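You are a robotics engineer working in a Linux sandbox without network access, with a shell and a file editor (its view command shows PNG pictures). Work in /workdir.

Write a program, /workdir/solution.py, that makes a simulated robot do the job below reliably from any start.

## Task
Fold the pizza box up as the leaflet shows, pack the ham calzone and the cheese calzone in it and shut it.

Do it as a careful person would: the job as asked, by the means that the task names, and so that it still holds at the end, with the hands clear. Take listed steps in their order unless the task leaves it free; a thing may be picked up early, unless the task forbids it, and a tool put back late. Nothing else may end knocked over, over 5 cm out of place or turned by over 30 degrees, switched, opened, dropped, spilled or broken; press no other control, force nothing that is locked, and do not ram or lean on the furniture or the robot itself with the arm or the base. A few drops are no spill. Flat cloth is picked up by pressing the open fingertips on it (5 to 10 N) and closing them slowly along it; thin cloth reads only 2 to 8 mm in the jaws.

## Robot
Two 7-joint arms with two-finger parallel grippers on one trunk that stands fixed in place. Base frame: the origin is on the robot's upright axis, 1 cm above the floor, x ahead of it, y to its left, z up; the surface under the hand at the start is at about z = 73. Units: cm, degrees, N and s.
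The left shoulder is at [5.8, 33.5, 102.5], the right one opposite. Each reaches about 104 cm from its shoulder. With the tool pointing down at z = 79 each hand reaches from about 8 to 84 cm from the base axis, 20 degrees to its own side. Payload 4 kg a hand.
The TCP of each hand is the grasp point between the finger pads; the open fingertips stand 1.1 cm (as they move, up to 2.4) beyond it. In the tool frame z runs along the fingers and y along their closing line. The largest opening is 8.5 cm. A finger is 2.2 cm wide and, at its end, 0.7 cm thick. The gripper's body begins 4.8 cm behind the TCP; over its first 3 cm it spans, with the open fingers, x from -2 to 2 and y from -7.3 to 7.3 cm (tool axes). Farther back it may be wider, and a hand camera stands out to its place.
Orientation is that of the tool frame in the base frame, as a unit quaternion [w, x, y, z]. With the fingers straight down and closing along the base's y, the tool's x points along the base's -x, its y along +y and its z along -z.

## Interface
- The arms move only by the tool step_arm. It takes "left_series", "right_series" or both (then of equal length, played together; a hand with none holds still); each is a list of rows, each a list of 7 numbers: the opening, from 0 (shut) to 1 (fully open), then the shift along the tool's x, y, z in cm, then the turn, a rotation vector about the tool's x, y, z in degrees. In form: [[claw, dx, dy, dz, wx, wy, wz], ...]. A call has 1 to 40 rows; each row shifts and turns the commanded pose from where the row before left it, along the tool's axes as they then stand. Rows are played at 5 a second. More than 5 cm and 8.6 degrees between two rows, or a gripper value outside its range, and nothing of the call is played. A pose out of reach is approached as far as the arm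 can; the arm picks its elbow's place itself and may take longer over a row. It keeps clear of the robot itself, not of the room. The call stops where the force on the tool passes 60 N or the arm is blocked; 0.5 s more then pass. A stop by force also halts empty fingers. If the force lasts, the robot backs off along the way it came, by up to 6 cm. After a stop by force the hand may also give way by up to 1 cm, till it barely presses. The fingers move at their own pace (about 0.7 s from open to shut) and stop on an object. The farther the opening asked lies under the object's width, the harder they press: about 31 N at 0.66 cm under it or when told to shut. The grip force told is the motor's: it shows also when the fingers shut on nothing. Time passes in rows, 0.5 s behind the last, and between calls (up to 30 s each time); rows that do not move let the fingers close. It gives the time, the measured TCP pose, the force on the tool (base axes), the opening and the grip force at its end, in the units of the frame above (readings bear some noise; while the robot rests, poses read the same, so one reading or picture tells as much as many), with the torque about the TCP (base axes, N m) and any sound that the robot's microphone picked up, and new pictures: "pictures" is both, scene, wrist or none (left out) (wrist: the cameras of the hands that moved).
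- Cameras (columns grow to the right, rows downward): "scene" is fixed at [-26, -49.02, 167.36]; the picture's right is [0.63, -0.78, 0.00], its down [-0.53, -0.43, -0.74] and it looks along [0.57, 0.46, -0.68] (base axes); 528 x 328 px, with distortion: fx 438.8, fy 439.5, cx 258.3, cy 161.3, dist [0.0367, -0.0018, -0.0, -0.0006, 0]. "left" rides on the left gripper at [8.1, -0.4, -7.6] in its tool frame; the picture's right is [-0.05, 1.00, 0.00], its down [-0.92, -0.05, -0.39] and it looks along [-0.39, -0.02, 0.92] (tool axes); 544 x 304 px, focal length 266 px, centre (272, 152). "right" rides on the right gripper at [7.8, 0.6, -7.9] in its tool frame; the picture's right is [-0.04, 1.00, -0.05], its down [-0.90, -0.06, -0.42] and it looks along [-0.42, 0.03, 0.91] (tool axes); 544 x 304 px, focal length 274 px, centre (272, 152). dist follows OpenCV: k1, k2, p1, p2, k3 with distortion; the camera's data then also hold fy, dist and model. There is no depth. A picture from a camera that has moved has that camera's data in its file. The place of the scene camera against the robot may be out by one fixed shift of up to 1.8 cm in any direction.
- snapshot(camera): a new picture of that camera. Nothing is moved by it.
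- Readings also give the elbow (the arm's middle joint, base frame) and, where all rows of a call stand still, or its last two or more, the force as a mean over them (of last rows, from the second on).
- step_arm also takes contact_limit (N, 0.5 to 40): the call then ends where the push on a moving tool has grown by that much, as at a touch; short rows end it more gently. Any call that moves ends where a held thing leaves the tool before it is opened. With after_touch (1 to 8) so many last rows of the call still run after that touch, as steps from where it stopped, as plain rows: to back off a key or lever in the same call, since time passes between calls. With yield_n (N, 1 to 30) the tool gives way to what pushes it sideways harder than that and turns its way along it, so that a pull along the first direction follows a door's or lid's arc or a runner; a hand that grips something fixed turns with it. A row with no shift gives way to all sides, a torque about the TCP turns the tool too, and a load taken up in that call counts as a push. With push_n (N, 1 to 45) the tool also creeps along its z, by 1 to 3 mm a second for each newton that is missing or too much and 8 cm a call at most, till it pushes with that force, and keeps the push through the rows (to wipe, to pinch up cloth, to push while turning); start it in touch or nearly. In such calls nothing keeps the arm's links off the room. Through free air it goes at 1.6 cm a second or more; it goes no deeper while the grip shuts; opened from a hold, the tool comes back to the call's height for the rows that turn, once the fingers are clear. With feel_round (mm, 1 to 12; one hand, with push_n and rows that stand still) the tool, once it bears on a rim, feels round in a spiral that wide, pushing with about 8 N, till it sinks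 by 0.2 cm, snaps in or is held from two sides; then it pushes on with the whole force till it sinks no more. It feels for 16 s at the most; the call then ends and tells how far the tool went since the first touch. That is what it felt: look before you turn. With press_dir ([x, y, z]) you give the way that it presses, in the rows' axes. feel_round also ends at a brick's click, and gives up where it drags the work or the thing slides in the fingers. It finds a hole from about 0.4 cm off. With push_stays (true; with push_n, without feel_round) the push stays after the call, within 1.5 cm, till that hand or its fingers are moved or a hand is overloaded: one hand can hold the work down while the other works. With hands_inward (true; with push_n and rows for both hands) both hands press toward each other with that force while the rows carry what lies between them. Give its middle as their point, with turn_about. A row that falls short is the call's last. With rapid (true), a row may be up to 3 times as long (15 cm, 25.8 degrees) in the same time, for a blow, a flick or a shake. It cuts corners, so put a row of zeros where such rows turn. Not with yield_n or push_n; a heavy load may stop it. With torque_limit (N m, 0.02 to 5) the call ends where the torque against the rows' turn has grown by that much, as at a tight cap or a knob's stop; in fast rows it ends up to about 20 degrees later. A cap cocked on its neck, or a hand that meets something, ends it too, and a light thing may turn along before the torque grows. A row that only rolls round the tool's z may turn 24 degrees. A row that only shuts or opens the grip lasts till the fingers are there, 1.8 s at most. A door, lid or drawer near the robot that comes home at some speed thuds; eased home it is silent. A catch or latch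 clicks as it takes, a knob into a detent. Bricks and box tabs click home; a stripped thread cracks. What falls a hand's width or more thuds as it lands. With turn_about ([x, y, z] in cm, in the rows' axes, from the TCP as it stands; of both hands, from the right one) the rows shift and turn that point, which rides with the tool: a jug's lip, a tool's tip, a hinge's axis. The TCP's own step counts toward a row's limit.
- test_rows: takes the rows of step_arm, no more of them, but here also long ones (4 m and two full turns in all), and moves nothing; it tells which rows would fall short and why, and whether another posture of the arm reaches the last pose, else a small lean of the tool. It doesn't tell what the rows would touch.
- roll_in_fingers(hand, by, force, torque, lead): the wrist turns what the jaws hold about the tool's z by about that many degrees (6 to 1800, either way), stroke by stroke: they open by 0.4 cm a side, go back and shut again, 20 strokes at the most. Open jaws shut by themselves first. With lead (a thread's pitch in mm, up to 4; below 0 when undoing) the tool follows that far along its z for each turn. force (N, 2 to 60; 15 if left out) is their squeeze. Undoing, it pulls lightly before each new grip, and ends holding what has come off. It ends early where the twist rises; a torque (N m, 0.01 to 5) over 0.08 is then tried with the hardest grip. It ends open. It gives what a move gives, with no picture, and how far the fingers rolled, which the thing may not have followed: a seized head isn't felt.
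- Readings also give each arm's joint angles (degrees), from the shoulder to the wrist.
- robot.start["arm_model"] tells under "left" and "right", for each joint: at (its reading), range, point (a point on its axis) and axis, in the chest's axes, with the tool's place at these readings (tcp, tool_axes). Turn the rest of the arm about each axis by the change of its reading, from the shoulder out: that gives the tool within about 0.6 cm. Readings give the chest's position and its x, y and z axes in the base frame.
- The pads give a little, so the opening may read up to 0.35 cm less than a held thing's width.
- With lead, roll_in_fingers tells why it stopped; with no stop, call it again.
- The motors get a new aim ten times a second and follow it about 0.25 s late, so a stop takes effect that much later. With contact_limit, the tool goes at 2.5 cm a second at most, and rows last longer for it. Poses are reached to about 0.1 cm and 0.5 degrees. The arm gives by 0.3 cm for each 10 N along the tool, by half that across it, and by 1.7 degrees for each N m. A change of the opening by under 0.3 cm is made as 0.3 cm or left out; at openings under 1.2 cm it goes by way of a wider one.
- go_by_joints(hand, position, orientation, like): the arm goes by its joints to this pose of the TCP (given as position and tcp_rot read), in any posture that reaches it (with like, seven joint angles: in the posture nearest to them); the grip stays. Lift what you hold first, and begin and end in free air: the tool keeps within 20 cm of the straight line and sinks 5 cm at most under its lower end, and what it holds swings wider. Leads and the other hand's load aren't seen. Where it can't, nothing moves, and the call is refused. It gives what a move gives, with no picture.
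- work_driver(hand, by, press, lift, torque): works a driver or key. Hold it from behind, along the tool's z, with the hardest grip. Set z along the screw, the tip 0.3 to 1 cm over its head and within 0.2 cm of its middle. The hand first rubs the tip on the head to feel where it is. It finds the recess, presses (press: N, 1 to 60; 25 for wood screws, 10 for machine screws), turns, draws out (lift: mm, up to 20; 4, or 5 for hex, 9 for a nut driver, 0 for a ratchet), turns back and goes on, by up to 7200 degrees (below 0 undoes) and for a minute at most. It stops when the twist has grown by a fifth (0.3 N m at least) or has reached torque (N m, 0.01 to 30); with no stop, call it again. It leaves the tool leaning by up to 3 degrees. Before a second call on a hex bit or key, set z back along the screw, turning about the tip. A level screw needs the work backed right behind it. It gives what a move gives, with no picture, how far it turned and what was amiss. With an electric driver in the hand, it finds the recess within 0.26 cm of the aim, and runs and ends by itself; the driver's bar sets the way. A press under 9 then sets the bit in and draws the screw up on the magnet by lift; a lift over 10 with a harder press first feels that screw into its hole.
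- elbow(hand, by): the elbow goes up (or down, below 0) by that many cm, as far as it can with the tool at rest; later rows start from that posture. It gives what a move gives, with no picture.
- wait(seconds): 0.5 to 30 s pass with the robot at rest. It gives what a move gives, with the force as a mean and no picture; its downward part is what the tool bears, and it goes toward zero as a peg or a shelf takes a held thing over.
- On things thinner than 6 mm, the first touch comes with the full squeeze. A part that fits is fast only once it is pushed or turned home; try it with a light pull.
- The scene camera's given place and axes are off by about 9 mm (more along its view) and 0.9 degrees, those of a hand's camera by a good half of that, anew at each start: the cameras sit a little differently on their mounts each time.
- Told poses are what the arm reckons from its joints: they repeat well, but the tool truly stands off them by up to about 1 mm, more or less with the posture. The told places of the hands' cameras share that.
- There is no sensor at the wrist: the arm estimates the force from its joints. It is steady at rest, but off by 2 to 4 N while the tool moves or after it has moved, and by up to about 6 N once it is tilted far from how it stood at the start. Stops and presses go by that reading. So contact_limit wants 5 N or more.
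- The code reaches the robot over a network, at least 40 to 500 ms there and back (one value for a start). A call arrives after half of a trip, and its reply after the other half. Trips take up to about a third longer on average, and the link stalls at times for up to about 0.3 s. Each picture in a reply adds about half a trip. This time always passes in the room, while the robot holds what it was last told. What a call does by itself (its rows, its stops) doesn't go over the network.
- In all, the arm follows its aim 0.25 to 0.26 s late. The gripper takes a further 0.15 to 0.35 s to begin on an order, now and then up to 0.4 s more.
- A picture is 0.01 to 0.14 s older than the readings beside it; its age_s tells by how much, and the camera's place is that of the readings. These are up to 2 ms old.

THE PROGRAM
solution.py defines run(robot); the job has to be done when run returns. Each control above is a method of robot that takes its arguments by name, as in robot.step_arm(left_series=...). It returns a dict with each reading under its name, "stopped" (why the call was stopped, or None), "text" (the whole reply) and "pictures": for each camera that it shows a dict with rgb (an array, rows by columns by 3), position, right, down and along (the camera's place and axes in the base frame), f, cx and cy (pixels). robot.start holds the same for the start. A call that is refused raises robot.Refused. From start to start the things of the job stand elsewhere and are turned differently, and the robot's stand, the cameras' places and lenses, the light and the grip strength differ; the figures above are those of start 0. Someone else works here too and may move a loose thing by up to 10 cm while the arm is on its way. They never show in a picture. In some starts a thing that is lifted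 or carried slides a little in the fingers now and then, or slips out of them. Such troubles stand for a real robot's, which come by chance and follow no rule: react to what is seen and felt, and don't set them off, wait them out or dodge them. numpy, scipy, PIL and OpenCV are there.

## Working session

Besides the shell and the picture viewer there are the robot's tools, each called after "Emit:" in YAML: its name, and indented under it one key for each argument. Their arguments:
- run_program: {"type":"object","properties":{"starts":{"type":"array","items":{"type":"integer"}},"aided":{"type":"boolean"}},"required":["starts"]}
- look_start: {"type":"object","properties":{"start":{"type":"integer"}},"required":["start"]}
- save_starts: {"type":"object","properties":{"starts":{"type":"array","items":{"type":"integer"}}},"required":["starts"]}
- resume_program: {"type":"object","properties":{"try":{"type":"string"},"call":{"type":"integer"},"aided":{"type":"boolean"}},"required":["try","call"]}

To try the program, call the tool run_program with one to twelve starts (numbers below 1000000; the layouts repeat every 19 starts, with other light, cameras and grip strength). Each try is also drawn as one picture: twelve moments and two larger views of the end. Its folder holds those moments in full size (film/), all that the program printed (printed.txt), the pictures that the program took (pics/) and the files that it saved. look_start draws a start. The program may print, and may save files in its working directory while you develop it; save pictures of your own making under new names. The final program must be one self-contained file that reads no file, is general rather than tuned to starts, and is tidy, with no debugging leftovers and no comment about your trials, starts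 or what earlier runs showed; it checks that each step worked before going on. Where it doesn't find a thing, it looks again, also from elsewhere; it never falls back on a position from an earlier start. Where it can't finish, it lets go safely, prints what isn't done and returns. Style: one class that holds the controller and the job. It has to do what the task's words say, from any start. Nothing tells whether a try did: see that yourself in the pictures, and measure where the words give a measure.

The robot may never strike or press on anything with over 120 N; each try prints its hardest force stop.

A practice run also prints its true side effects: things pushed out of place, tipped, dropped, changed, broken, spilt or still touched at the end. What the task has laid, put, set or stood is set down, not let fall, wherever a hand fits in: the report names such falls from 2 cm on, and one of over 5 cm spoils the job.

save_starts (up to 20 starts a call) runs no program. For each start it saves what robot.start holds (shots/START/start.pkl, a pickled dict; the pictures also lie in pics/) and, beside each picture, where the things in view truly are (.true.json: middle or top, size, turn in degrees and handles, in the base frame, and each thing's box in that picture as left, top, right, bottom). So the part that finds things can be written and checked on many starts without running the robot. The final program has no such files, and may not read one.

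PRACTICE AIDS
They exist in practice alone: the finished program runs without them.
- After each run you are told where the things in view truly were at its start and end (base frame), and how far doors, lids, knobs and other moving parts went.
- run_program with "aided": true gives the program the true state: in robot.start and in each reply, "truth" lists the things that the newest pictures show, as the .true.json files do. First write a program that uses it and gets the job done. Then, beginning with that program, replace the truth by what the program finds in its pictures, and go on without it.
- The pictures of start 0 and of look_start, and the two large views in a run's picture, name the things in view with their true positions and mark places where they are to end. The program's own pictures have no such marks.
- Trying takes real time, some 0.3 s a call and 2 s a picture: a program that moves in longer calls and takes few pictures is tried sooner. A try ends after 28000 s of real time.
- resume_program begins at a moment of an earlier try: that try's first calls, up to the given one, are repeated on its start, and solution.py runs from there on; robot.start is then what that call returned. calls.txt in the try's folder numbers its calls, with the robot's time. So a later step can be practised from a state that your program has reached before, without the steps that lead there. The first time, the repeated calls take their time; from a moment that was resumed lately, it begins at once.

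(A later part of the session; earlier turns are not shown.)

Emit:
run_program:
  starts: [219,220,221,222,223,224,225,226,227,230]

```text
start 219: the program ran to its end; ended at 1185 s after 446 calls; force stops 0; side effects: none; picture: runs/092_start219/film.png
truly, at the start (base frame, cm): pizza box middle [50.1, 11.2, 73.7], turned -59.0 degrees; ham calzone middle [65.9, -8.0, 75.9], turned -34.0 degrees; pizza box inside top [50.3, 11.3, 73.8], turned -59.0 degrees; cheese calzone middle [74.9, -9.8, 75.9], turned 115.0 degrees; pizza box left back ear middle [53.4, 24.7, 73.7], turned to 0.0 degrees (shut 90.0, open 0.0); pizza box left side middle [45.0, 19.6, 73.7], turned to 0.0 degrees (shut 90.0, open 0.0); pizza box back wall middle [58.5, 16.3, 73.7], turned to -0.0 degrees (shut 90.0, open 0.0); pizza box left lid wing middle [62.2, 28.8, 73.7], turned to 0.0 degrees (shut 90.0, open 0.0); pizza box right front ear middle [46.6, -2.4, 73.7], turned to -0.0 degrees (shut 90.0, open 0.0); pizza box left front ear middle [36.5, 14.4, 73.7], turned to -0.0 degrees (shut 90.0, open 0.0); pizza box lid middle [66.5, 21.1, 73.7], turned to 0.0 degrees (shut 90.0, open 0.0); pizza box front wall middle [41.7, 6.1, 73.7], turned to -0.0 degrees (shut 90.0, open 0.0); baking board middle [70.3, -9.8, 74.1], turned -98.0 degrees; pizza box right back ear middle [63.5, 7.9, 73.7], turned to 0.0 degrees (shut 90.0, open 0.0); pizza box right side middle [55.2, 2.8, 73.7], turned to 0.0 degrees (shut 90.0, open 0.0); pizza box wall top middle [39.6, 4.8, 73.7], turned to -0.0 degrees (shut 90.0, open 0.0)
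truly, at the end (base frame, cm): pizza box middle [49.2, 3.9, 73.7], turned -1.0 degrees; ham calzone middle [46.2, 4.6, 75.1], turned -92.0 degrees; pizza box inside top [49.2, 4.0, 73.8], turned -1.0 degrees; cheese calzone middle [51.9, 4.3, 75.1], turned 88.0 degrees; pizza box back wall middle [49.4, 11.6, 75.8], turned to 87.0 degrees (shut 90.0, open 0.0); pizza box left back ear middle [44.2, 11.3, 75.8], turned to 89.3 degrees (shut 90.0, open 0.0); pizza box right back ear middle [54.6, 11.1, 75.8], turned to 89.3 degrees (shut 90.0, open 0.0); pizza box lid middle [49.2, 4.6, 78.0], turned to 92.7 degrees (shut 90.0, open 0.0); pizza box left lid wing middle [42.0, 4.4, 76.4], turned to 89.6 degrees (shut 90.0, open 0.0); pizza box wall top middle [49.1, -3.5, 78.0], turned to 93.7 degrees (shut 90.0, open 0.0); pizza box left side middle [41.6, 4.0, 75.8], turned to 90.2 degrees (shut 90.0, open 0.0); pizza box lid flap middle [49.1, -2.7, 76.3], turned to 86.7 degrees (shut 90.0, open 0.0); pizza box inner wall middle [49.1, -3.1, 75.8], turned to 85.3 degrees (shut 90.0, open 0.0); pizza box front wall middle [49.0, -3.8, 75.8], turned to 89.3 degrees (shut 90.0, open 0.0); pizza box right lid wing middle [56.3, 4.1, 76.4], turned to 93.1 degrees (shut 90.0, open 0.0); pizza box right side middle [56.9, 3.7, 75.8], turned to 89.6 degrees (shut 90.0, open 0.0)
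truly, parts that move: pizza box left back ear turns from 90 (shut) to 0 (open) degrees: 0 at the start, -78.9 to 155.6 on the way, 89.3 at the end; pizza box left side turns from 90 (shut) to 0 (open) degrees: 0 at the start, 0 to 161.2 on the way, 90.2 at the end; pizza box back wall turns from 90 (shut) to 0 (open) degrees: -0 at the start, -0.1 to 90.6 on the way, 87 at the end; pizza box left lid wing turns from 90 (shut) to 0 (open) degrees: 0 at the start, 0 to 162.8 on the way, 89.6 at the end; pizza box right front ear turns from 90 (shut) to 0 (open) degrees: -0 at the start, -77.7 to 153 on the way, 89.5 at the end; pizza box left front ear turns from 90 (shut) to 0 (open) degrees: -0 at the start, -78.9 to 157.3 on the way, 89.5 at the end; pizza box lid turns from 90 (shut) to 0 (open) degrees: 0 at the start, -24 to 92.7 on the way, 92.7 at the end; pizza box front wall turns from 90 (shut) to 0 (open) degrees: -0 at the start, -0 to 90.6 on the way, 89.3 at the end

start 220: the program ran to its end; ended at 1416 s after 523 calls; force stops 0; side effects: none; picture: runs/092_start220/film.png
truly, at the start (base frame, cm): pizza box middle [55.8, 26.3, 73.3], turned -97.0 degrees; ham calzone middle [54.7, 5.8, 75.4], turned -32.0 degrees; pizza box inside top [56.0, 26.3, 73.5], turned -97.0 degrees; cheese calzone middle [62.5, 2.2, 75.4], turned -91.0 degrees; pizza box left side middle [57.0, 36.1, 73.3], turned to 0.0 degrees (shut 90.0, open 0.0); pizza box left front ear middle [47.0, 37.2, 73.3], turned to -0.0 degrees (shut 90.0, open 0.0); pizza box front wall middle [46.1, 27.5, 73.3], turned to -0.0 degrees (shut 90.0, open 0.0); pizza box wall top middle [43.6, 27.8, 73.3], turned to -0.0 degrees (shut 90.0, open 0.0); pizza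 box inner wall middle [41.2, 28.1, 73.3], turned to -0.0 degrees (shut 90.0, open 0.0); pizza box left back ear middle [66.7, 34.9, 73.3], turned to 0.0 degrees (shut 90.0, open 0.0); pizza box back wall middle [65.6, 25.2, 73.3], turned to -0.0 degrees (shut 90.0, open 0.0); pizza box right side middle [54.7, 16.6, 73.3], turned to 0.0 degrees (shut 90.0, open 0.0); pizza box right front ear middle [44.7, 17.8, 73.3], turned to -0.0 degrees (shut 90.0, open 0.0); pizza box right back ear middle [64.4, 15.4, 73.3], turned to 0.0 degrees (shut 90.0, open 0.0); pizza box left lid wing middle [76.2, 32.8, 73.3], turned to 0.0 degrees (shut 90.0, open 0.0); pizza box lid middle [74.8, 24.1, 73.3], turned to 0.0 degrees (shut 90.0, open 0.0)
truly, at the end (base frame, cm): pizza box inside top [59.5, 30.8, 73.5], turned 113.0 degrees; pizza box lid middle [59.0, 30.5, 77.7], turned to 92.2 degrees (shut 90.0, open 0.0); pizza box wall top middle [66.4, 33.7, 77.6], turned to 91.9 degrees (shut 90.0, open 0.0); pizza box left lid wing middle [62.1, 24.1, 76.1], turned to 93.6 degrees (shut 90.0, open 0.0); pizza box lid flap middle [65.7, 33.4, 76.1], turned to 87.1 degrees (shut 90.0, open 0.0); pizza box left side middle [62.7, 23.8, 75.5], turned to 89.7 degrees (shut 90.0, open 0.0); pizza box inner wall middle [66.1, 33.6, 75.5], turned to 87.2 degrees (shut 90.0, open 0.0); pizza box front wall middle [66.8, 33.8, 75.5], turned to 89.3 degrees (shut 90.0, open 0.0); pizza box right lid wing middle [56.5, 37.3, 76.1], turned to 89.8 degrees (shut 90.0, open 0.0); pizza box back wall middle [52.5, 27.8, 75.5], turned to 87.0 degrees (shut 90.0, open 0.0); pizza box right side middle [56.7, 37.9, 75.5], turned to 89.9 degrees (shut 90.0, open 0.0); baking board middle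 [57.7, 4.9, 73.7], turned 88.0 degrees
truly, parts that move: pizza box left side turns from 90 (shut) to 0 (open) degrees: 0 at the start, 0 to 161 on the way, 89.7 at the end; pizza box left front ear turns from 90 (shut) to 0 (open) degrees: -0 at the start, -78.9 to 158.6 on the way, 89.5 at the end; pizza box front wall turns from 90 (shut) to 0 (open) degrees: -0 at the start, -0 to 90.6 on the way, 89.3 at the end; pizza box wall top turns from 90 (shut) to 0 (open) degrees: -0 at the start, -0 to 97.6 on the way, 91.9 at the end; pizza box inner wall turns from 90 (shut) to 0 (open) degrees: -0 at the start, -1.5 to 110.1 on the way, 87.2 at the end; pizza box left back ear turns from 90 (shut) to 0 (open) degrees: 0 at the start, -78.9 to 154.1 on the way, 89.3 at the end; pizza box back wall turns from 90 (shut) to 0 (open) degrees: -0 at the start, -0.1 to 90.6 on the way, 87 at the end; pizza box right side turns from 90 (shut) to 0 (open) degrees: 0 at the start, 0 to 159.9 on the way, 89.9 at the end

start 221: the program ran to its end; ended at 1391 s after 483 calls; force stops 0; side effects: none; picture: runs/092_start221/film.png
truly, at the start (base frame, cm): pizza box middle [54.7, 13.1, 75.1], turned -98.0 degrees; ham calzone middle [65.6, -7.0, 77.2], turned 45.0 degrees; pizza box inside top [54.9, 13.1, 75.2], turned -98.0 degrees; cheese calzone middle [74.1, -13.3, 77.2], turned -152.0 degrees; pizza box left side middle [56.1, 22.8, 75.1], turned to 0.0 degrees (shut 90.0, open 0.0); pizza box left front ear middle [46.1, 24.2, 75.1], turned to -0.0 degrees (shut 90.0, open 0.0); pizza box left back ear middle [65.7, 21.5, 75.1], turned to 0.0 degrees (shut 90.0, open 0.0); pizza box front wall middle [45.0, 14.5, 75.1], turned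 to -0.0 degrees (shut 90.0, open 0.0); pizza box wall top middle [42.5, 14.8, 75.1], turned to -0.0 degrees (shut 90.0, open 0.0); pizza box back wall middle [64.5, 11.8, 75.1], turned to -0.0 degrees (shut 90.0, open 0.0); pizza box inner wall middle [40.1, 15.1, 75.1], turned to -0.0 degrees (shut 90.0, open 0.0); pizza box left lid wing middle [75.2, 19.2, 75.1], turned to 0.0 degrees (shut 90.0, open 0.0); pizza box right side middle [53.4, 3.4, 75.1], turned to 0.0 degrees (shut 90.0, open 0.0); pizza box lid middle [73.7, 10.5, 75.1], turned to 0.0 degrees (shut 90.0, open 0.0); pizza box right front ear middle [43.5, 4.8, 75.1], turned to -0.0 degrees (shut 90.0, open 0.0); pizza box right back ear middle [63.1, 2.1, 75.1], turned to 0.0 degrees (shut 90.0, open 0.0)
truly, at the end (base frame, cm): pizza box middle [53.9, 6.8, 75.1], turned 152.0 degrees; pizza box inside top [53.8, 6.6, 75.2], turned 152.0 degrees; pizza box wall top middle [57.4, 13.2, 79.4], turned to 91.8 degrees (shut 90.0, open 0.0); pizza box lid middle [53.5, 6.1, 79.4], turned to 92.4 degrees (shut 90.0, open 0.0); pizza box lid flap middle [57.0, 12.5, 77.8], turned to 86.9 degrees (shut 90.0, open 0.0); pizza box right lid wing middle [47.6, 9.7, 77.8], turned to 99.9 degrees (shut 90.0, open 0.0); pizza box inner wall middle [57.2, 12.9, 77.2], turned to 87.2 degrees (shut 90.0, open 0.0); pizza box front wall middle [57.5, 13.5, 77.2], turned to 89.3 degrees (shut 90.0, open 0.0); pizza box right side middle [47.1, 10.4, 77.2], turned to 89.9 degrees (shut 90.0, open 0.0); pizza box back wall middle [50.2, -0.1, 77.2], turned to 87.0 degrees (shut 90.0, open 0.0); pizza box left lid wing middle [60.0, 3.0, 77.8], turned to 89.5 degrees (shut 90.0, open 0.0); pizza box left side middle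 [60.6, 3.1, 77.2], turned to 89.9 degrees (shut 90.0, open 0.0); baking board middle [71.0, -10.7, 75.4], turned -113.0 degrees
truly, parts that move: pizza box left side turns from 90 (shut) to 0 (open) degrees: 0 at the start, 0 to 161 on the way, 89.9 at the end; pizza box left front ear turns from 90 (shut) to 0 (open) degrees: -0 at the start, -78.9 to 154.4 on the way, 89.5 at the end; pizza box left back ear turns from 90 (shut) to 0 (open) degrees: 0 at the start, -78.9 to 155.6 on the way, 89.3 at the end; pizza box front wall turns from 90 (shut) to 0 (open) degrees: -0 at the start, -0 to 90.7 on the way, 89.3 at the end; pizza box wall top turns from 90 (shut) to 0 (open) degrees: -0 at the start, -0 to 98.1 on the way, 91.8 at the end; pizza box back wall turns from 90 (shut) to 0 (open) degrees: -0 at the start, -0.3 to 90.6 on the way, 87 at the end; pizza box inner wall turns from 90 (shut) to 0 (open) degrees: -0 at the start, -1.4 to 104.4 on the way, 87.2 at the end; pizza box left lid wing turns from 90 (shut) to 0 (open) degrees: 0 at the start, 0 to 170.7 on the way, 89.5 at the end

start 222: the program ran to its end; ended at 1286 s after 429 calls; force stops 0; side effects: none; picture: runs/092_start222/film.png
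truly, at the start (base frame, cm): pizza box middle [56.8, 14.8, 73.4], turned -101.0 degrees; ham calzone middle [70.0, -11.2, 75.5], turned 156.0 degrees; pizza box inside top [56.9, 14.8, 73.6], turned -101.0 degrees; cheese calzone middle [81.3, -9.4, 75.5], turned -67.0 degrees; pizza box left front ear middle [48.9, 26.4, 73.4], turned to -0.0 degrees (shut 90.0, open 0.0); pizza box front wall middle [47.1, 16.7, 73.4], turned to -0.0 degrees (shut 90.0, open 0.0); pizza box wall top middle [44.7, 17.2, 73.4], turned to -0.0 degrees (shut 90.0, open 0.0); pizza box inner wall middle [42.3, 17.7, 73.4], turned to -0.0 degrees (shut 90.0, open 0.0); pizza box left side middle [58.7, 24.4, 73.4], turned to 0.0 degrees (shut 90.0, open 0.0); pizza box right front ear middle [45.0, 7.2, 73.4], turned to -0.0 degrees (shut 90.0, open 0.0); pizza box right side middle [54.8, 5.2, 73.4], turned to 0.0 degrees (shut 90.0, open 0.0); pizza box left back ear middle [68.3, 22.5, 73.4], turned to 0.0 degrees (shut 90.0, open 0.0); pizza box back wall middle [66.4, 12.9, 73.4], turned to -0.0 degrees (shut 90.0, open 0.0); pizza box right back ear middle [64.4, 3.3, 73.4], turned to 0.0 degrees (shut 90.0, open 0.0); pizza box left lid wing middle [77.5, 19.6, 73.4], turned to 0.0 degrees (shut 90.0, open 0.0); pizza box lid middle [75.5, 11.0, 73.4], turned to 0.0 degrees (shut 90.0, open 0.0)
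truly, at the end (base frame, cm): pizza box inside top [51.8, -0.4, 73.6], turned -32.0 degrees; pizza box wall top middle [47.8, -6.7, 77.7], turned to 93.8 degrees (shut 90.0, open 0.0); pizza box lid middle [52.1, 0.1, 77.8], turned to 92.6 degrees (shut 90.0, open 0.0); pizza box right lid wing middle [57.9, -3.9, 76.2], turned to 94.0 degrees (shut 90.0, open 0.0); pizza box right side middle [58.2, -4.5, 75.6], turned to 89.7 degrees (shut 90.0, open 0.0); pizza box left lid wing middle [45.8, 3.7, 76.2], turned to 89.9 degrees (shut 90.0, open 0.0); pizza box lid flap middle [48.3, -6.0, 76.1], turned to 86.7 degrees (shut 90.0, open 0.0); pizza box left side middle [45.2, 3.5, 75.6], turned to 90.1 degrees (shut 90.0, open 0.0); pizza box inner wall middle [48.0, -6.4, 75.6], turned to 85.3 degrees (shut 90.0, open 0.0); pizza box front wall middle [47.6, -7.0, 75.6], turned to 89.3 degrees (shut 90.0, open 0.0); baking board middle [75.4, -11.7, 73.8], turned 98.0 degrees; pizza box back wall middle [55.8, 6.1, 75.6], turned to 87.0 degrees (shut 90.0, open 0.0); casserole middle [86.7, -48.4, 98.9], turned -100.0 degrees; casserole lid middle [86.7, -48.4, 106.6], turned -100.0 degrees
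truly, parts that move: pizza box left front ear turns from 90 (shut) to 0 (open) degrees: -0 at the start, -78.9 to 156.2 on the way, 89.5 at the end; pizza box front wall turns from 90 (shut) to 0 (open) degrees: -0 at the start, -0 to 90.6 on the way, 89.3 at the end; pizza box wall top turns from 90 (shut) to 0 (open) degrees: -0 at the start, -0 to 98 on the way, 93.8 at the end; pizza box inner wall turns from 90 (shut) to 0 (open) degrees: -0 at the start, -3.6 to 109.7 on the way, 85.3 at the end; pizza box left side turns from 90 (shut) to 0 (open) degrees: 0 at the start, 0 to 160.9 on the way, 90.1 at the end; pizza box right front ear turns from 90 (shut) to 0 (open) degrees: -0 at the start, -78.4 to 155.3 on the way, 89.5 at the end; pizza box right side turns from 90 (shut) to 0 (open) degrees: 0 at the start, 0 to 160.7 on the way, 89.7 at the end; pizza box left back ear turns from 90 (shut) to 0 (open) degrees: 0 at the start, -78.8 to 158.1 on the way, 89.3 at the end

start 223: the program ran to its end; ended at 1954 s after 667 calls; force stops 0; side effects: none; picture: runs/092_start223/film.png
truly, at the start (base frame, cm): pizza box middle [52.1, 37.0, 74.9], turned -87.0 degrees; ham calzone middle [56.0, 7.6, 77.0], turned 169.0 degrees; pizza box inside top [52.3, 37.0, 75.0], turned -87.0 degrees; cheese calzone middle [59.8, 17.0, 77.0], turned 32.0 degrees; pizza box left front ear middle [41.6, 46.4, 74.9], turned to -0.0 degrees (shut 90.0, open 0.0); pizza box left side middle [51.7, 46.8, 74.9], turned to 0.0 degrees (shut 90.0, open 0.0); pizza box front wall middle [42.3, 36.6, 74.9], turned to -0.0 degrees (shut 90.0, open 0.0); pizza box wall top middle [39.8, 36.5, 74.9], turned to -0.0 degrees (shut 90.0, open 0.0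); pizza box inner wall middle [37.3, 36.4, 74.9], turned to -0.0 degrees (shut 90.0, open 0.0); baking board middle [56.7, 12.9, 75.3], turned 156.0 degrees; pizza box left back ear middle [61.4, 47.2, 74.9], turned to 0.0 degrees (shut 90.0, open 0.0); pizza box right front ear middle [42.5, 26.8, 74.9], turned to -0.0 degrees (shut 90.0, open 0.0); pizza box back wall middle [61.9, 37.5, 74.9], turned to -0.0 degrees (shut 90.0, open 0.0); pizza box right side middle [52.5, 27.2, 74.9], turned to 0.0 degrees (shut 90.0, open 0.0); pizza box right back ear middle [62.3, 27.7, 74.9], turned to 0.0 degrees (shut 90.0, open 0.0); pizza box left lid wing middle [71.1, 46.7, 74.9], turned to 0.0 degrees (shut 90.0, open 0.0)
truly, at the end (base frame, cm): pizza box middle [62.4, 41.7, 74.9], turned 104.0 degrees; ham calzone middle [60.7, 44.2, 76.3], turned 23.0 degrees; pizza box inside top [62.2, 41.7, 75.0], turned 104.0 degrees; cheese calzone middle [61.8, 38.4, 76.3], turned -167.0 degrees; pizza box lid flap middle [57.7, 40.5, 93.0], turned to 33.8 degrees (shut 90.0, open 0.0); pizza box lid middle [54.4, 39.7, 85.1], turned to 54.4 degrees (shut 90.0, open 0.0); pizza box left lid wing middle [57.8, 33.0, 84.9], turned to 87.1 degrees (shut 90.0, open 0.0); pizza box right side middle [60.5, 49.2, 77.0], turned to 88.7 degrees (shut 90.0, open 0.0); pizza box back wall middle [53.7, 39.5, 76.6], turned to 52.5 degrees (shut 90.0, open 0.0); pizza box right front ear middle [69.3, 48.9, 77.1], turned to 65.3 degrees (shut 90.0, open 0.0); pizza box left back ear middle [56.5, 34.8, 77.0], turned to 87.9 degrees (shut 90.0, open 0.0); pizza box left side middle [64.2, 34.3, 77.0], turned to 90.2 degrees (shut 90.0, open 0.0); pizza box inner wall middle [74.2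, 44.7, 77.7], turned to 65.1 degrees (shut 90.0, open 0.0); pizza box left front ear middle [71.8, 38.8, 77.0], turned to 64.8 degrees (shut 90.0, open 0.0); pizza box front wall middle [71.9, 44.1, 75.0], turned to 4.2 degrees (shut 90.0, open 0.0); pizza box wall top middle [74.2, 44.7, 75.4], turned to 28.5 degrees (shut 90.0, open 0.0)
truly, parts that move: pizza box left front ear turns from 90 (shut) to 0 (open) degrees: -0 at the start, -78.9 to 149.2 on the way, 64.8 at the end; pizza box left side turns from 90 (shut) to 0 (open) degrees: 0 at the start, 0 to 161.1 on the way, 90.2 at the end; pizza box front wall turns from 90 (shut) to 0 (open) degrees: -0 at the start, -11.2 to 90.6 on the way, 4.2 at the end; pizza box wall top turns from 90 (shut) to 0 (open) degrees: -0 at the start, -0 to 65.8 on the way, 28.5 at the end; pizza box inner wall turns from 90 (shut) to 0 (open) degrees: -0 at the start, -0.9 to 120.9 on the way, 65.1 at the end; pizza box left back ear turns from 90 (shut) to 0 (open) degrees: 0 at the start, -78.9 to 160.4 on the way, 87.9 at the end; pizza box right front ear turns from 90 (shut) to 0 (open) degrees: -0 at the start, -73.4 to 150.1 on the way, 65.3 at the end; pizza box back wall turns from 90 (shut) to 0 (open) degrees: -0 at the start, -0.3 to 90.6 on the way, 52.5 at the end
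The job is not done: the lid is not shut: something is in the left hand's way.

start 224: the program ran to its end; ended at 1605 s after 528 calls; force stops 0; side effects: none; picture: runs/092_start224/film.png
truly, at the start (base frame, cm): pizza box middle [61.4, 24.6, 73.4], turned -48.0 degrees; ham calzone middle [75.0, 2.5, 75.5], turned 154.0 degrees; pizza box inside top [61.5, 24.7, 73.5], turned -48.0 degrees; cheese calzone middle [82.5, 7.9, 75.5], turned -48.0 degrees; pizza box left front ear middle [47.4, 25.3, 73.4], turned to -0.0 degrees (shut 90.0, open 0.0); pizza box right front ear middle [60.4, 10.6, 73.4], turned to -0.0 degrees (shut 90.0, open 0.0); pizza box left side middle [54.9, 32.0, 73.4], turned to 0.0 degrees (shut 90.0, open 0.0); pizza box front wall middle [54.0, 18.1, 73.4], turned to -0.0 degrees (shut 90.0, open 0.0); pizza box wall top middle [52.2, 16.4, 73.4], turned to -0.0 degrees (shut 90.0, open 0.0); pizza box inner wall middle [50.3, 14.8, 73.4], turned to -0.0 degrees (shut 90.0, open 0.0); pizza box left back ear middle [62.2, 38.4, 73.4], turned to 0.0 degrees (shut 90.0, open 0.0); baking board middle [79.5, 4.7, 73.7], turned 96.0 degrees; pizza box right side middle [67.9, 17.3, 73.4], turned to 0.0 degrees (shut 90.0, open 0.0); pizza box back wall middle [68.7, 31.1, 73.4], turned to -0.0 degrees (shut 90.0, open 0.0); pizza box left lid wing middle [70.0, 44.1, 73.4], turned to 0.0 degrees (shut 90.0, open 0.0); pizza box right back ear middle [75.2, 23.8, 73.4], turned to 0.0 degrees (shut 90.0, open 0.0)
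truly, at the end (base frame, cm): pizza box inside top [65.0, 22.7, 73.5], turned 100.0 degrees; pizza box lid middle [64.5, 22.6, 77.7], turned to 93.2 degrees (shut 90.0, open 0.0); pizza box wall top middle [72.5, 24.0, 77.7], turned to 88.9 degrees (shut 90.0, open 0.0); pizza box left lid wing middle [66.0, 15.6, 76.0], turned to 92.0 degrees (shut 90.0, open 0.0); pizza box left side middle [66.5, 15.2, 75.6], turned to 89.6 degrees (shut 90.0, open 0.0); pizza box lid flap middle [71.6, 23.8, 75.9], turned to 86.3 degrees (shut 90.0, open 0.0); pizza box back wall middle [57.5, 21.5, 75.6], turned to 87.1 degrees (shut 90.0, open 0.0); pizza box inner wall middle [72.1, 23.9, 75.6], turned to 90.2 degrees (shut 90.0, open 0.0); pizza box front wall middle [72.8, 24.0, 75.6], turned to 89.3 degrees (shut 90.0, open 0.0); pizza box right lid wing middle [63.6, 29.8, 76.0], turned to 90.0 degrees (shut 90.0, open 0.0); pizza box right side middle [63.9, 30.3, 75.6], turned to 90.0 degrees (shut 90.0, open 0.0); baking board middle [79.5, 4.7, 73.7], turned 96.0 degrees
truly, parts that move: pizza box left front ear turns from 90 (shut) to 0 (open) degrees: -0 at the start, -78.8 to 155.8 on the way, 89.5 at the end; pizza box right front ear turns from 90 (shut) to 0 (open) degrees: -0 at the start, -72.9 to 150.7 on the way, 89.5 at the end; pizza box left side turns from 90 (shut) to 0 (open) degrees: 0 at the start, 0 to 160.9 on the way, 89.6 at the end; pizza box front wall turns from 90 (shut) to 0 (open) degrees: -0 at the start, -0 to 90.6 on the way, 89.3 at the end; pizza box wall top turns from 90 (shut) to 0 (open) degrees: -0 at the start, -1.5 to 98.2 on the way, 88.9 at the end; pizza box inner wall turns from 90 (shut) to 0 (open) degrees: -0 at the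 start, -1.1 to 101.2 on the way, 90.2 at the end; pizza box left back ear turns from 90 (shut) to 0 (open) degrees: 0 at the start, -78.8 to 153.6 on the way, 89.3 at the end; pizza box right side turns from 90 (shut) to 0 (open) degrees: 0 at the start, 0 to 159.2 on the way, 90 at the end

start 225: the program ran to its end; ended at 1198 s after 412 calls; force stops 0; side effects: none; picture: runs/092_start225/film.png
truly, at the start (base frame, cm): pizza box middle [41.1, 16.0, 73.5], turned -69.0 degrees; ham calzone middle [44.8, -5.9, 75.6], turned 60.0 degrees; pizza box inside top [41.3, 16.1, 73.6], turned -69.0 degrees; cheese calzone middle [35.4, -6.0, 75.6], turned -45.0 degrees; baking board middle [41.6, -7.6, 73.8], turned -82.0 degrees; pizza box left back ear middle [46.7, 28.7, 73.5], turned to 0.0 degrees (shut 90.0, open 0.0); pizza box left side middle [37.5, 25.1, 73.5], turned to 0.0 degrees (shut 90.0, open 0.0); pizza box left lid wing middle [56.0, 31.3, 73.5], turned to 0.0 degrees (shut 90.0, open 0.0); pizza box back wall middle [50.3, 19.6, 73.5], turned to -0.0 degrees (shut 90.0, open 0.0); pizza box lid middle [58.9, 22.9, 73.5], turned to 0.0 degrees (shut 90.0, open 0.0); casserole lid middle [86.4, -32.8, 107.4], turned -87.0 degrees; casserole middle [86.4, -32.8, 99.3], turned -87.0 degrees; pizza box left front ear middle [28.2, 21.5, 73.5], turned to -0.0 degrees (shut 90.0, open 0.0); pizza box right side middle [44.7, 6.8, 73.5], turned to 0.0 degrees (shut 90.0, open 0.0); pizza box right front ear middle [35.3, 3.2, 73.5], turned to -0.0 degrees (shut 90.0, open 0.0); pizza box right back ear middle [53.7, 10.4, 73.5], turned to 0.0 degrees (shut 90.0, open 0.0)
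truly, at the end (base frame, cm): pizza box middle [37.9, 13.8, 73.5], turned -89.0 degrees; ham calzone middle [38.1, 11.1, 74.9], turned 1.0 degrees; pizza box inside top [38.1, 13.8, 73.6], turned -89.0 degrees; cheese calzone middle [37.9, 17.1, 74.9], turned 2.0 degrees; pizza box wall top middle [30.6, 13.7, 77.8], turned to 94.2 degrees (shut 90.0, open 0.0); pizza box lid middle [38.6, 13.8, 77.9], turned to 92.5 degrees (shut 90.0, open 0.0); pizza box lid flap middle [31.4, 13.7, 76.2], turned to 86.8 degrees (shut 90.0, open 0.0); pizza box left lid wing middle [38.2, 21.0, 76.2], turned to 89.4 degrees (shut 90.0, open 0.0); pizza box inner wall middle [30.9, 13.7, 75.6], turned to 84.8 degrees (shut 90.0, open 0.0); pizza box front wall middle [30.2, 13.7, 75.7], turned to 89.3 degrees (shut 90.0, open 0.0); pizza box left side middle [37.8, 21.5, 75.7], turned to 89.8 degrees (shut 90.0, open 0.0); pizza box right lid wing middle [38.5, 6.8, 76.2], turned to 94.8 degrees (shut 90.0, open 0.0); pizza box right side middle [38.0, 6.2, 75.7], turned to 89.7 degrees (shut 90.0, open 0.0); pizza box left back ear middle [45.2, 19.2, 75.6], turned to 89.3 degrees (shut 90.0, open 0.0); pizza box back wall middle [45.7, 14.0, 75.7], turned to 87.0 degrees (shut 90.0, open 0.0); pizza box right back ear middle [45.3, 8.7, 75.7], turned to 89.3 degrees (shut 90.0, open 0.0)
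truly, parts that move: pizza box left back ear turns from 90 (shut) to 0 (open) degrees: 0 at the start, -78.9 to 160.7 on the way, 89.3 at the end; pizza box left side turns from 90 (shut) to 0 (open) degrees: 0 at the start, 0 to 161.7 on the way, 89.8 at the end; pizza box left lid wing turns from 90 (shut) to 0 (open) degrees: 0 at the start, 0 to 167.3 on the way, 89.4 at the end; pizza box back wall turns from 90 (shut) to 0 (open) degrees: -0 at the start, -0.1 to 90.6 on the way, 87 at the end; pizza box lid turns from 90 (shut) to 0 (open) degrees: 0 at the start, -22.8 to 92.5 on the way, 92.5 at the end; pizza box left front ear turns from 90 (shut) to 0 (open) degrees: -0 at the start, -78.9 to 156.3 on the way, 89.5 at the end; pizza box right side turns from 90 (shut) to 0 (open) degrees: 0 at the start, 0 to 160.4 on the way, 89.7 at the end; pizza box right front ear turns from 90 (shut) to 0 (open) degrees: -0 at the start, -77.2 to 151.3 on the way, 89.5 at the end

start 226: the program ran to its end; ended at 1314 s after 536 calls; force stops 0; side effects: none; picture: runs/092_start226/film.png
truly, at the start (base frame, cm): pizza box middle [60.1, 19.5, 74.5], turned -79.0 degrees; ham calzone middle [63.5, -3.5, 76.6], turned 115.0 degrees; pizza box inside top [60.3, 19.6, 74.7], turned -79.0 degrees; cheese calzone middle [74.2, -4.0, 76.6], turned -37.0 degrees; pizza box left front ear middle [48.5, 27.3, 74.5], turned to -0.0 degrees (shut 90.0, open 0.0); pizza box wall top middle [48.0, 17.2, 74.5], turned to -0.0 degrees (shut 90.0, open 0.0); pizza box front wall middle [50.5, 17.7, 74.5], turned to -0.0 degrees (shut 90.0, open 0.0); pizza box inner wall middle [45.6, 16.8, 74.5], turned to -0.0 degrees (shut 90.0, open 0.0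); pizza box left side middle [58.3, 29.2, 74.5], turned to 0.0 degrees (shut 90.0, open 0.0); pizza box right front ear middle [52.1, 8.0, 74.5], turned to -0.0 degrees (shut 90.0, open 0.0); pizza box left back ear middle [67.9, 31.0, 74.5], turned to 0.0 degrees (shut 90.0, open 0.0); pizza box right side middle [62.0, 9.9, 74.5], turned to 0.0 degrees (shut 90.0, open 0.0); pizza box back wall middle [69.8, 21.4, 74.5], turned to -0.0 degrees (shut 90.0, open 0.0); pizza box right back ear middle [71.6, 11.7, 74.5], turned to 0.0 degrees (shut 90.0, open 0.0); baking board middle [68.7, -4.8, 74.9], turned -86.0 degrees; pizza box left lid wing middle [77.6, 31.8, 74.5], turned to 0.0 degrees (shut 90.0, open 0.0)
truly, at the end (base frame, cm): pizza box inside top [62.4, 22.8, 74.7], turned 151.0 degrees; baking board middle [68.7, -4.8, 74.9], turned -86.0 degrees; pizza box back wall middle [58.7, 16.2, 76.7], turned to 87.0 degrees (shut 90.0, open 0.0); pizza box wall top middle [66.0, 29.5, 78.8], turned to 89.2 degrees (shut 90.0, open 0.0); pizza box lid middle [62.1, 22.4, 78.9], turned to 92.4 degrees (shut 90.0, open 0.0); pizza box lid flap middle [65.6, 28.7, 77.3], turned to 86.9 degrees (shut 90.0, open 0.0); pizza box inner wall middle [65.8, 29.1, 76.7], turned to 89.9 degrees (shut 90.0, open 0.0); pizza box front wall middle [66.1, 29.7, 76.7], turned to 89.3 degrees (shut 90.0, open 0.0); pizza box right side middle [55.7, 26.7, 76.7], turned to 89.7 degrees (shut 90.0, open 0.0); pizza box left lid wing middle [68.6, 19.2, 77.3], turned to 90.6 degrees (shut 90.0, open 0.0); pizza box left side middle [69.2, 19.3, 76.7], turned to 90.0 degrees (shut 90.0, open 0.0)
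truly, parts that move: pizza box left front ear turns from 90 (shut) to 0 (open) degrees: -0 at the start, -78.9 to 147.6 on the way, 89.5 at the end; pizza box wall top turns from 90 (shut) to 0 (open) degrees: -0 at the start, -0.2 to 97.6 on the way, 89.2 at the end; pizza box front wall turns from 90 (shut) to 0 (open) degrees: -0 at the start, -0 to 90.6 on the way, 89.3 at the end; pizza box inner wall turns from 90 (shut) to 0 (open) degrees: -0 at the start, -0.9 to 110.3 on the way, 89.9 at the end; pizza box left side turns from 90 (shut) to 0 (open) degrees: 0 at the start, 0 to 160.9 on the way, 90 at the end; pizza box right front ear turns from 90 (shut) to 0 (open) degrees: -0 at the start, -74.9 to 155.4 on the way, 89.5 at the end; pizza box left back ear turns from 90 (shut) to 0 (open) degrees: 0 at the start, -78.9 to 153.5 on the way, 89.3 at the end; pizza box right side turns from 90 (shut) to 0 (open) degrees: 0 at the start, 0 to 159.7 on the way, 89.7 at the end

start 227: the program ran to its end; ended at 1286 s after 467 calls; force stops 0; side effects: none; picture: runs/092_start227/film.png
truly, at the start (base frame, cm): pizza box middle [59.9, 13.5, 74.8], turned -103.0 degrees; ham calzone middle [56.7, -7.2, 76.8], turned -83.0 degrees; pizza box inside top [60.1, 13.5, 74.9], turned -103.0 degrees; cheese calzone middle [63.6, -14.4, 76.8], turned 78.0 degrees; pizza box front wall middle [50.3, 15.7, 74.8], turned to -0.0 degrees (shut 90.0, open 0.0); pizza box wall top middle [47.9, 16.2, 74.8], turned to -0.0 degrees (shut 90.0, open 0.0); pizza box left front ear middle [52.3, 25.3, 74.8], turned to -0.0 degrees (shut 90.0, open 0.0); pizza box inner wall middle [45.5, 16.8, 74.8], turned to -0.0 degrees (shut 90.0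, open 0.0); pizza box left side middle [62.1, 23.1, 74.8], turned to 0.0 degrees (shut 90.0, open 0.0); pizza box right front ear middle [48.0, 6.2, 74.8], turned to -0.0 degrees (shut 90.0, open 0.0); pizza box right side middle [57.8, 3.9, 74.8], turned to 0.0 degrees (shut 90.0, open 0.0); pizza box back wall middle [69.5, 11.3, 74.8], turned to -0.0 degrees (shut 90.0, open 0.0); pizza box left back ear middle [71.6, 20.9, 74.8], turned to 0.0 degrees (shut 90.0, open 0.0); baking board middle [61.6, -11.0, 75.1], turned -118.0 degrees; pizza box right back ear middle [67.3, 1.8, 74.8], turned to 0.0 degrees (shut 90.0, open 0.0); pizza box lid middle [78.6, 9.3, 74.8], turned to 0.0 degrees (shut 90.0, open 0.0)
truly, at the end (base frame, cm): pizza box inside top [61.0, 15.1, 74.9], turned 37.0 degrees; pizza box wall top middle [65.6, 9.1, 79.1], turned to 89.7 degrees (shut 90.0, open 0.0); pizza box lid middle [60.7, 15.5, 79.1], turned to 92.5 degrees (shut 90.0, open 0.0); pizza box left lid wing middle [55.1, 10.9, 77.5], turned to 87.5 degrees (shut 90.0, open 0.0); pizza box left side middle [55.0, 10.4, 77.0], turned to 89.9 degrees (shut 90.0, open 0.0); pizza box lid flap middle [65.1, 9.8, 77.5], turned to 86.8 degrees (shut 90.0, open 0.0); pizza box inner wall middle [65.3, 9.4, 77.0], turned to 89.4 degrees (shut 90.0, open 0.0); pizza box front wall middle [65.8, 8.8, 77.0], turned to 89.3 degrees (shut 90.0, open 0.0); pizza box back wall middle [56.5, 21.2, 77.0], turned to 87.0 degrees (shut 90.0, open 0.0); pizza box right side middle [67.3, 19.6, 77.0], turned to 89.1 degrees (shut 90.0, open 0.0); baking board middle [61.6, -11.0, 75.1], turned -118.0 degrees
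truly, parts that move: pizza box front wall turns from 90 (shut) to 0 (open) degrees: -0 at the start, -0 to 90.7 on the way, 89.3 at the end; pizza box wall top turns from 90 (shut) to 0 (open) degrees: -0 at the start, -1.1 to 98.1 on the way, 89.7 at the end; pizza box left front ear turns from 90 (shut) to 0 (open) degrees: -0 at the start, -78.3 to 158.5 on the way, 89.5 at the end; pizza box inner wall turns from 90 (shut) to 0 (open) degrees: -0 at the start, -2.4 to 107.9 on the way, 89.4 at the end; pizza box left side turns from 90 (shut) to 0 (open) degrees: 0 at the start, 0 to 160.7 on the way, 89.9 at the end; pizza box right front ear turns from 90 (shut) to 0 (open) degrees: -0 at the start, -73.9 to 154.8 on the way, 89.5 at the end; pizza box right side turns from 90 (shut) to 0 (open) degrees: 0 at the start, 0 to 159.4 on the way, 89.1 at the end; pizza box back wall turns from 90 (shut) to 0 (open) degrees: -0 at the start, -0 to 90.6 on the way, 87 at the end

start 230: the program ran to its end; ended at 1232 s after 467 calls; force stops 0; side effects: none; picture: runs/092_start230/film.png
truly, at the start (base frame, cm): pizza box middle [58.3, 17.5, 74.7], turned -109.0 degrees; ham calzone middle [48.3, -8.0, 76.8], turned -142.0 degrees; pizza box inside top [58.4, 17.5, 74.8], turned -109.0 degrees; cheese calzone middle [58.7, -5.4, 76.8], turned -125.0 degrees; pizza box wall top middle [46.6, 21.5, 74.7], turned to -0.0 degrees (shut 90.0, open 0.0); pizza box inner wall middle [44.3, 22.3, 74.7], turned to -0.0 degrees (shut 90.0, open 0.0); pizza box left front ear middle [52.0, 30.1, 74.7], turned to -0.0 degrees (shut 90.0, open 0.0); pizza box front wall middle [49.0, 20.7, 74.7], turned to -0.0 degrees (shut 90.0, open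 0.0); pizza box left side middle [61.5, 26.8, 74.7], turned to 0.0 degrees (shut 90.0, open 0.0); pizza box right front ear middle [45.6, 11.5, 74.7], turned to -0.0 degrees (shut 90.0, open 0.0); baking board middle [54.5, -6.0, 75.0], turned 84.0 degrees; pizza box right side middle [55.1, 8.3, 74.7], turned to 0.0 degrees (shut 90.0, open 0.0); pizza box left back ear middle [70.7, 23.6, 74.7], turned to 0.0 degrees (shut 90.0, open 0.0); pizza box back wall middle [67.6, 14.4, 74.7], turned to -0.0 degrees (shut 90.0, open 0.0); pizza box right back ear middle [64.3, 5.1, 74.7], turned to 0.0 degrees (shut 90.0, open 0.0); pizza box lid middle [76.4, 11.3, 74.7], turned to 0.0 degrees (shut 90.0, open 0.0)
truly, at the end (base frame, cm): pizza box inside top [61.7, 20.0, 74.8], turned 130.0 degrees; baking board middle [54.5, -6.0, 75.0], turned 84.0 degrees; pizza box lid middle [61.3, 19.7, 79.1], turned to 92.0 degrees (shut 90.0, open 0.0); pizza box wall top middle [67.5, 24.9, 79.0], turned to 89.9 degrees (shut 90.0, open 0.0); pizza box left lid wing middle [66.2, 14.4, 77.5], turned to 91.1 degrees (shut 90.0, open 0.0); pizza box lid flap middle [66.9, 24.3, 77.5], turned to 87.2 degrees (shut 90.0, open 0.0); pizza box left side middle [66.8, 14.3, 76.8], turned to 89.1 degrees (shut 90.0, open 0.0); pizza box back wall middle [55.9, 15.1, 76.8], turned to 87.0 degrees (shut 90.0, open 0.0); pizza box right lid wing middle [56.9, 25.4, 77.5], turned to 90.2 degrees (shut 90.0, open 0.0); pizza box inner wall middle [67.2, 24.6, 76.9], turned to 89.2 degrees (shut 90.0, open 0.0); pizza box front wall middle [67.8, 25.1, 76.8], turned to 89.3 degrees (shut 90.0, open 0.0); pizza box right side middle [56.9, 26.0, 76.8], turned to 89.8 degrees (shut 90.0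, open 0.0)
truly, parts that move: pizza box wall top turns from 90 (shut) to 0 (open) degrees: -0 at the start, -0.1 to 97.8 on the way, 89.9 at the end; pizza box inner wall turns from 90 (shut) to 0 (open) degrees: -0 at the start, -0 to 109.5 on the way, 89.2 at the end; pizza box left front ear turns from 90 (shut) to 0 (open) degrees: -0 at the start, -78.3 to 145.8 on the way, 89.5 at the end; pizza box front wall turns from 90 (shut) to 0 (open) degrees: -0 at the start, -0 to 90.6 on the way, 89.3 at the end; pizza box left side turns from 90 (shut) to 0 (open) degrees: 0 at the start, 0 to 160.7 on the way, 89.1 at the end; pizza box right front ear turns from 90 (shut) to 0 (open) degrees: -0 at the start, -75.9 to 159.7 on the way, 89.5 at the end; pizza box right side turns from 90 (shut) to 0 (open) degrees: 0 at the start, 0 to 160 on the way, 89.8 at the end; pizza box left back ear turns from 90 (shut) to 0 (open) degrees: 0 at the start, -78.3 to 152 on the way, 89.3 at the end
```

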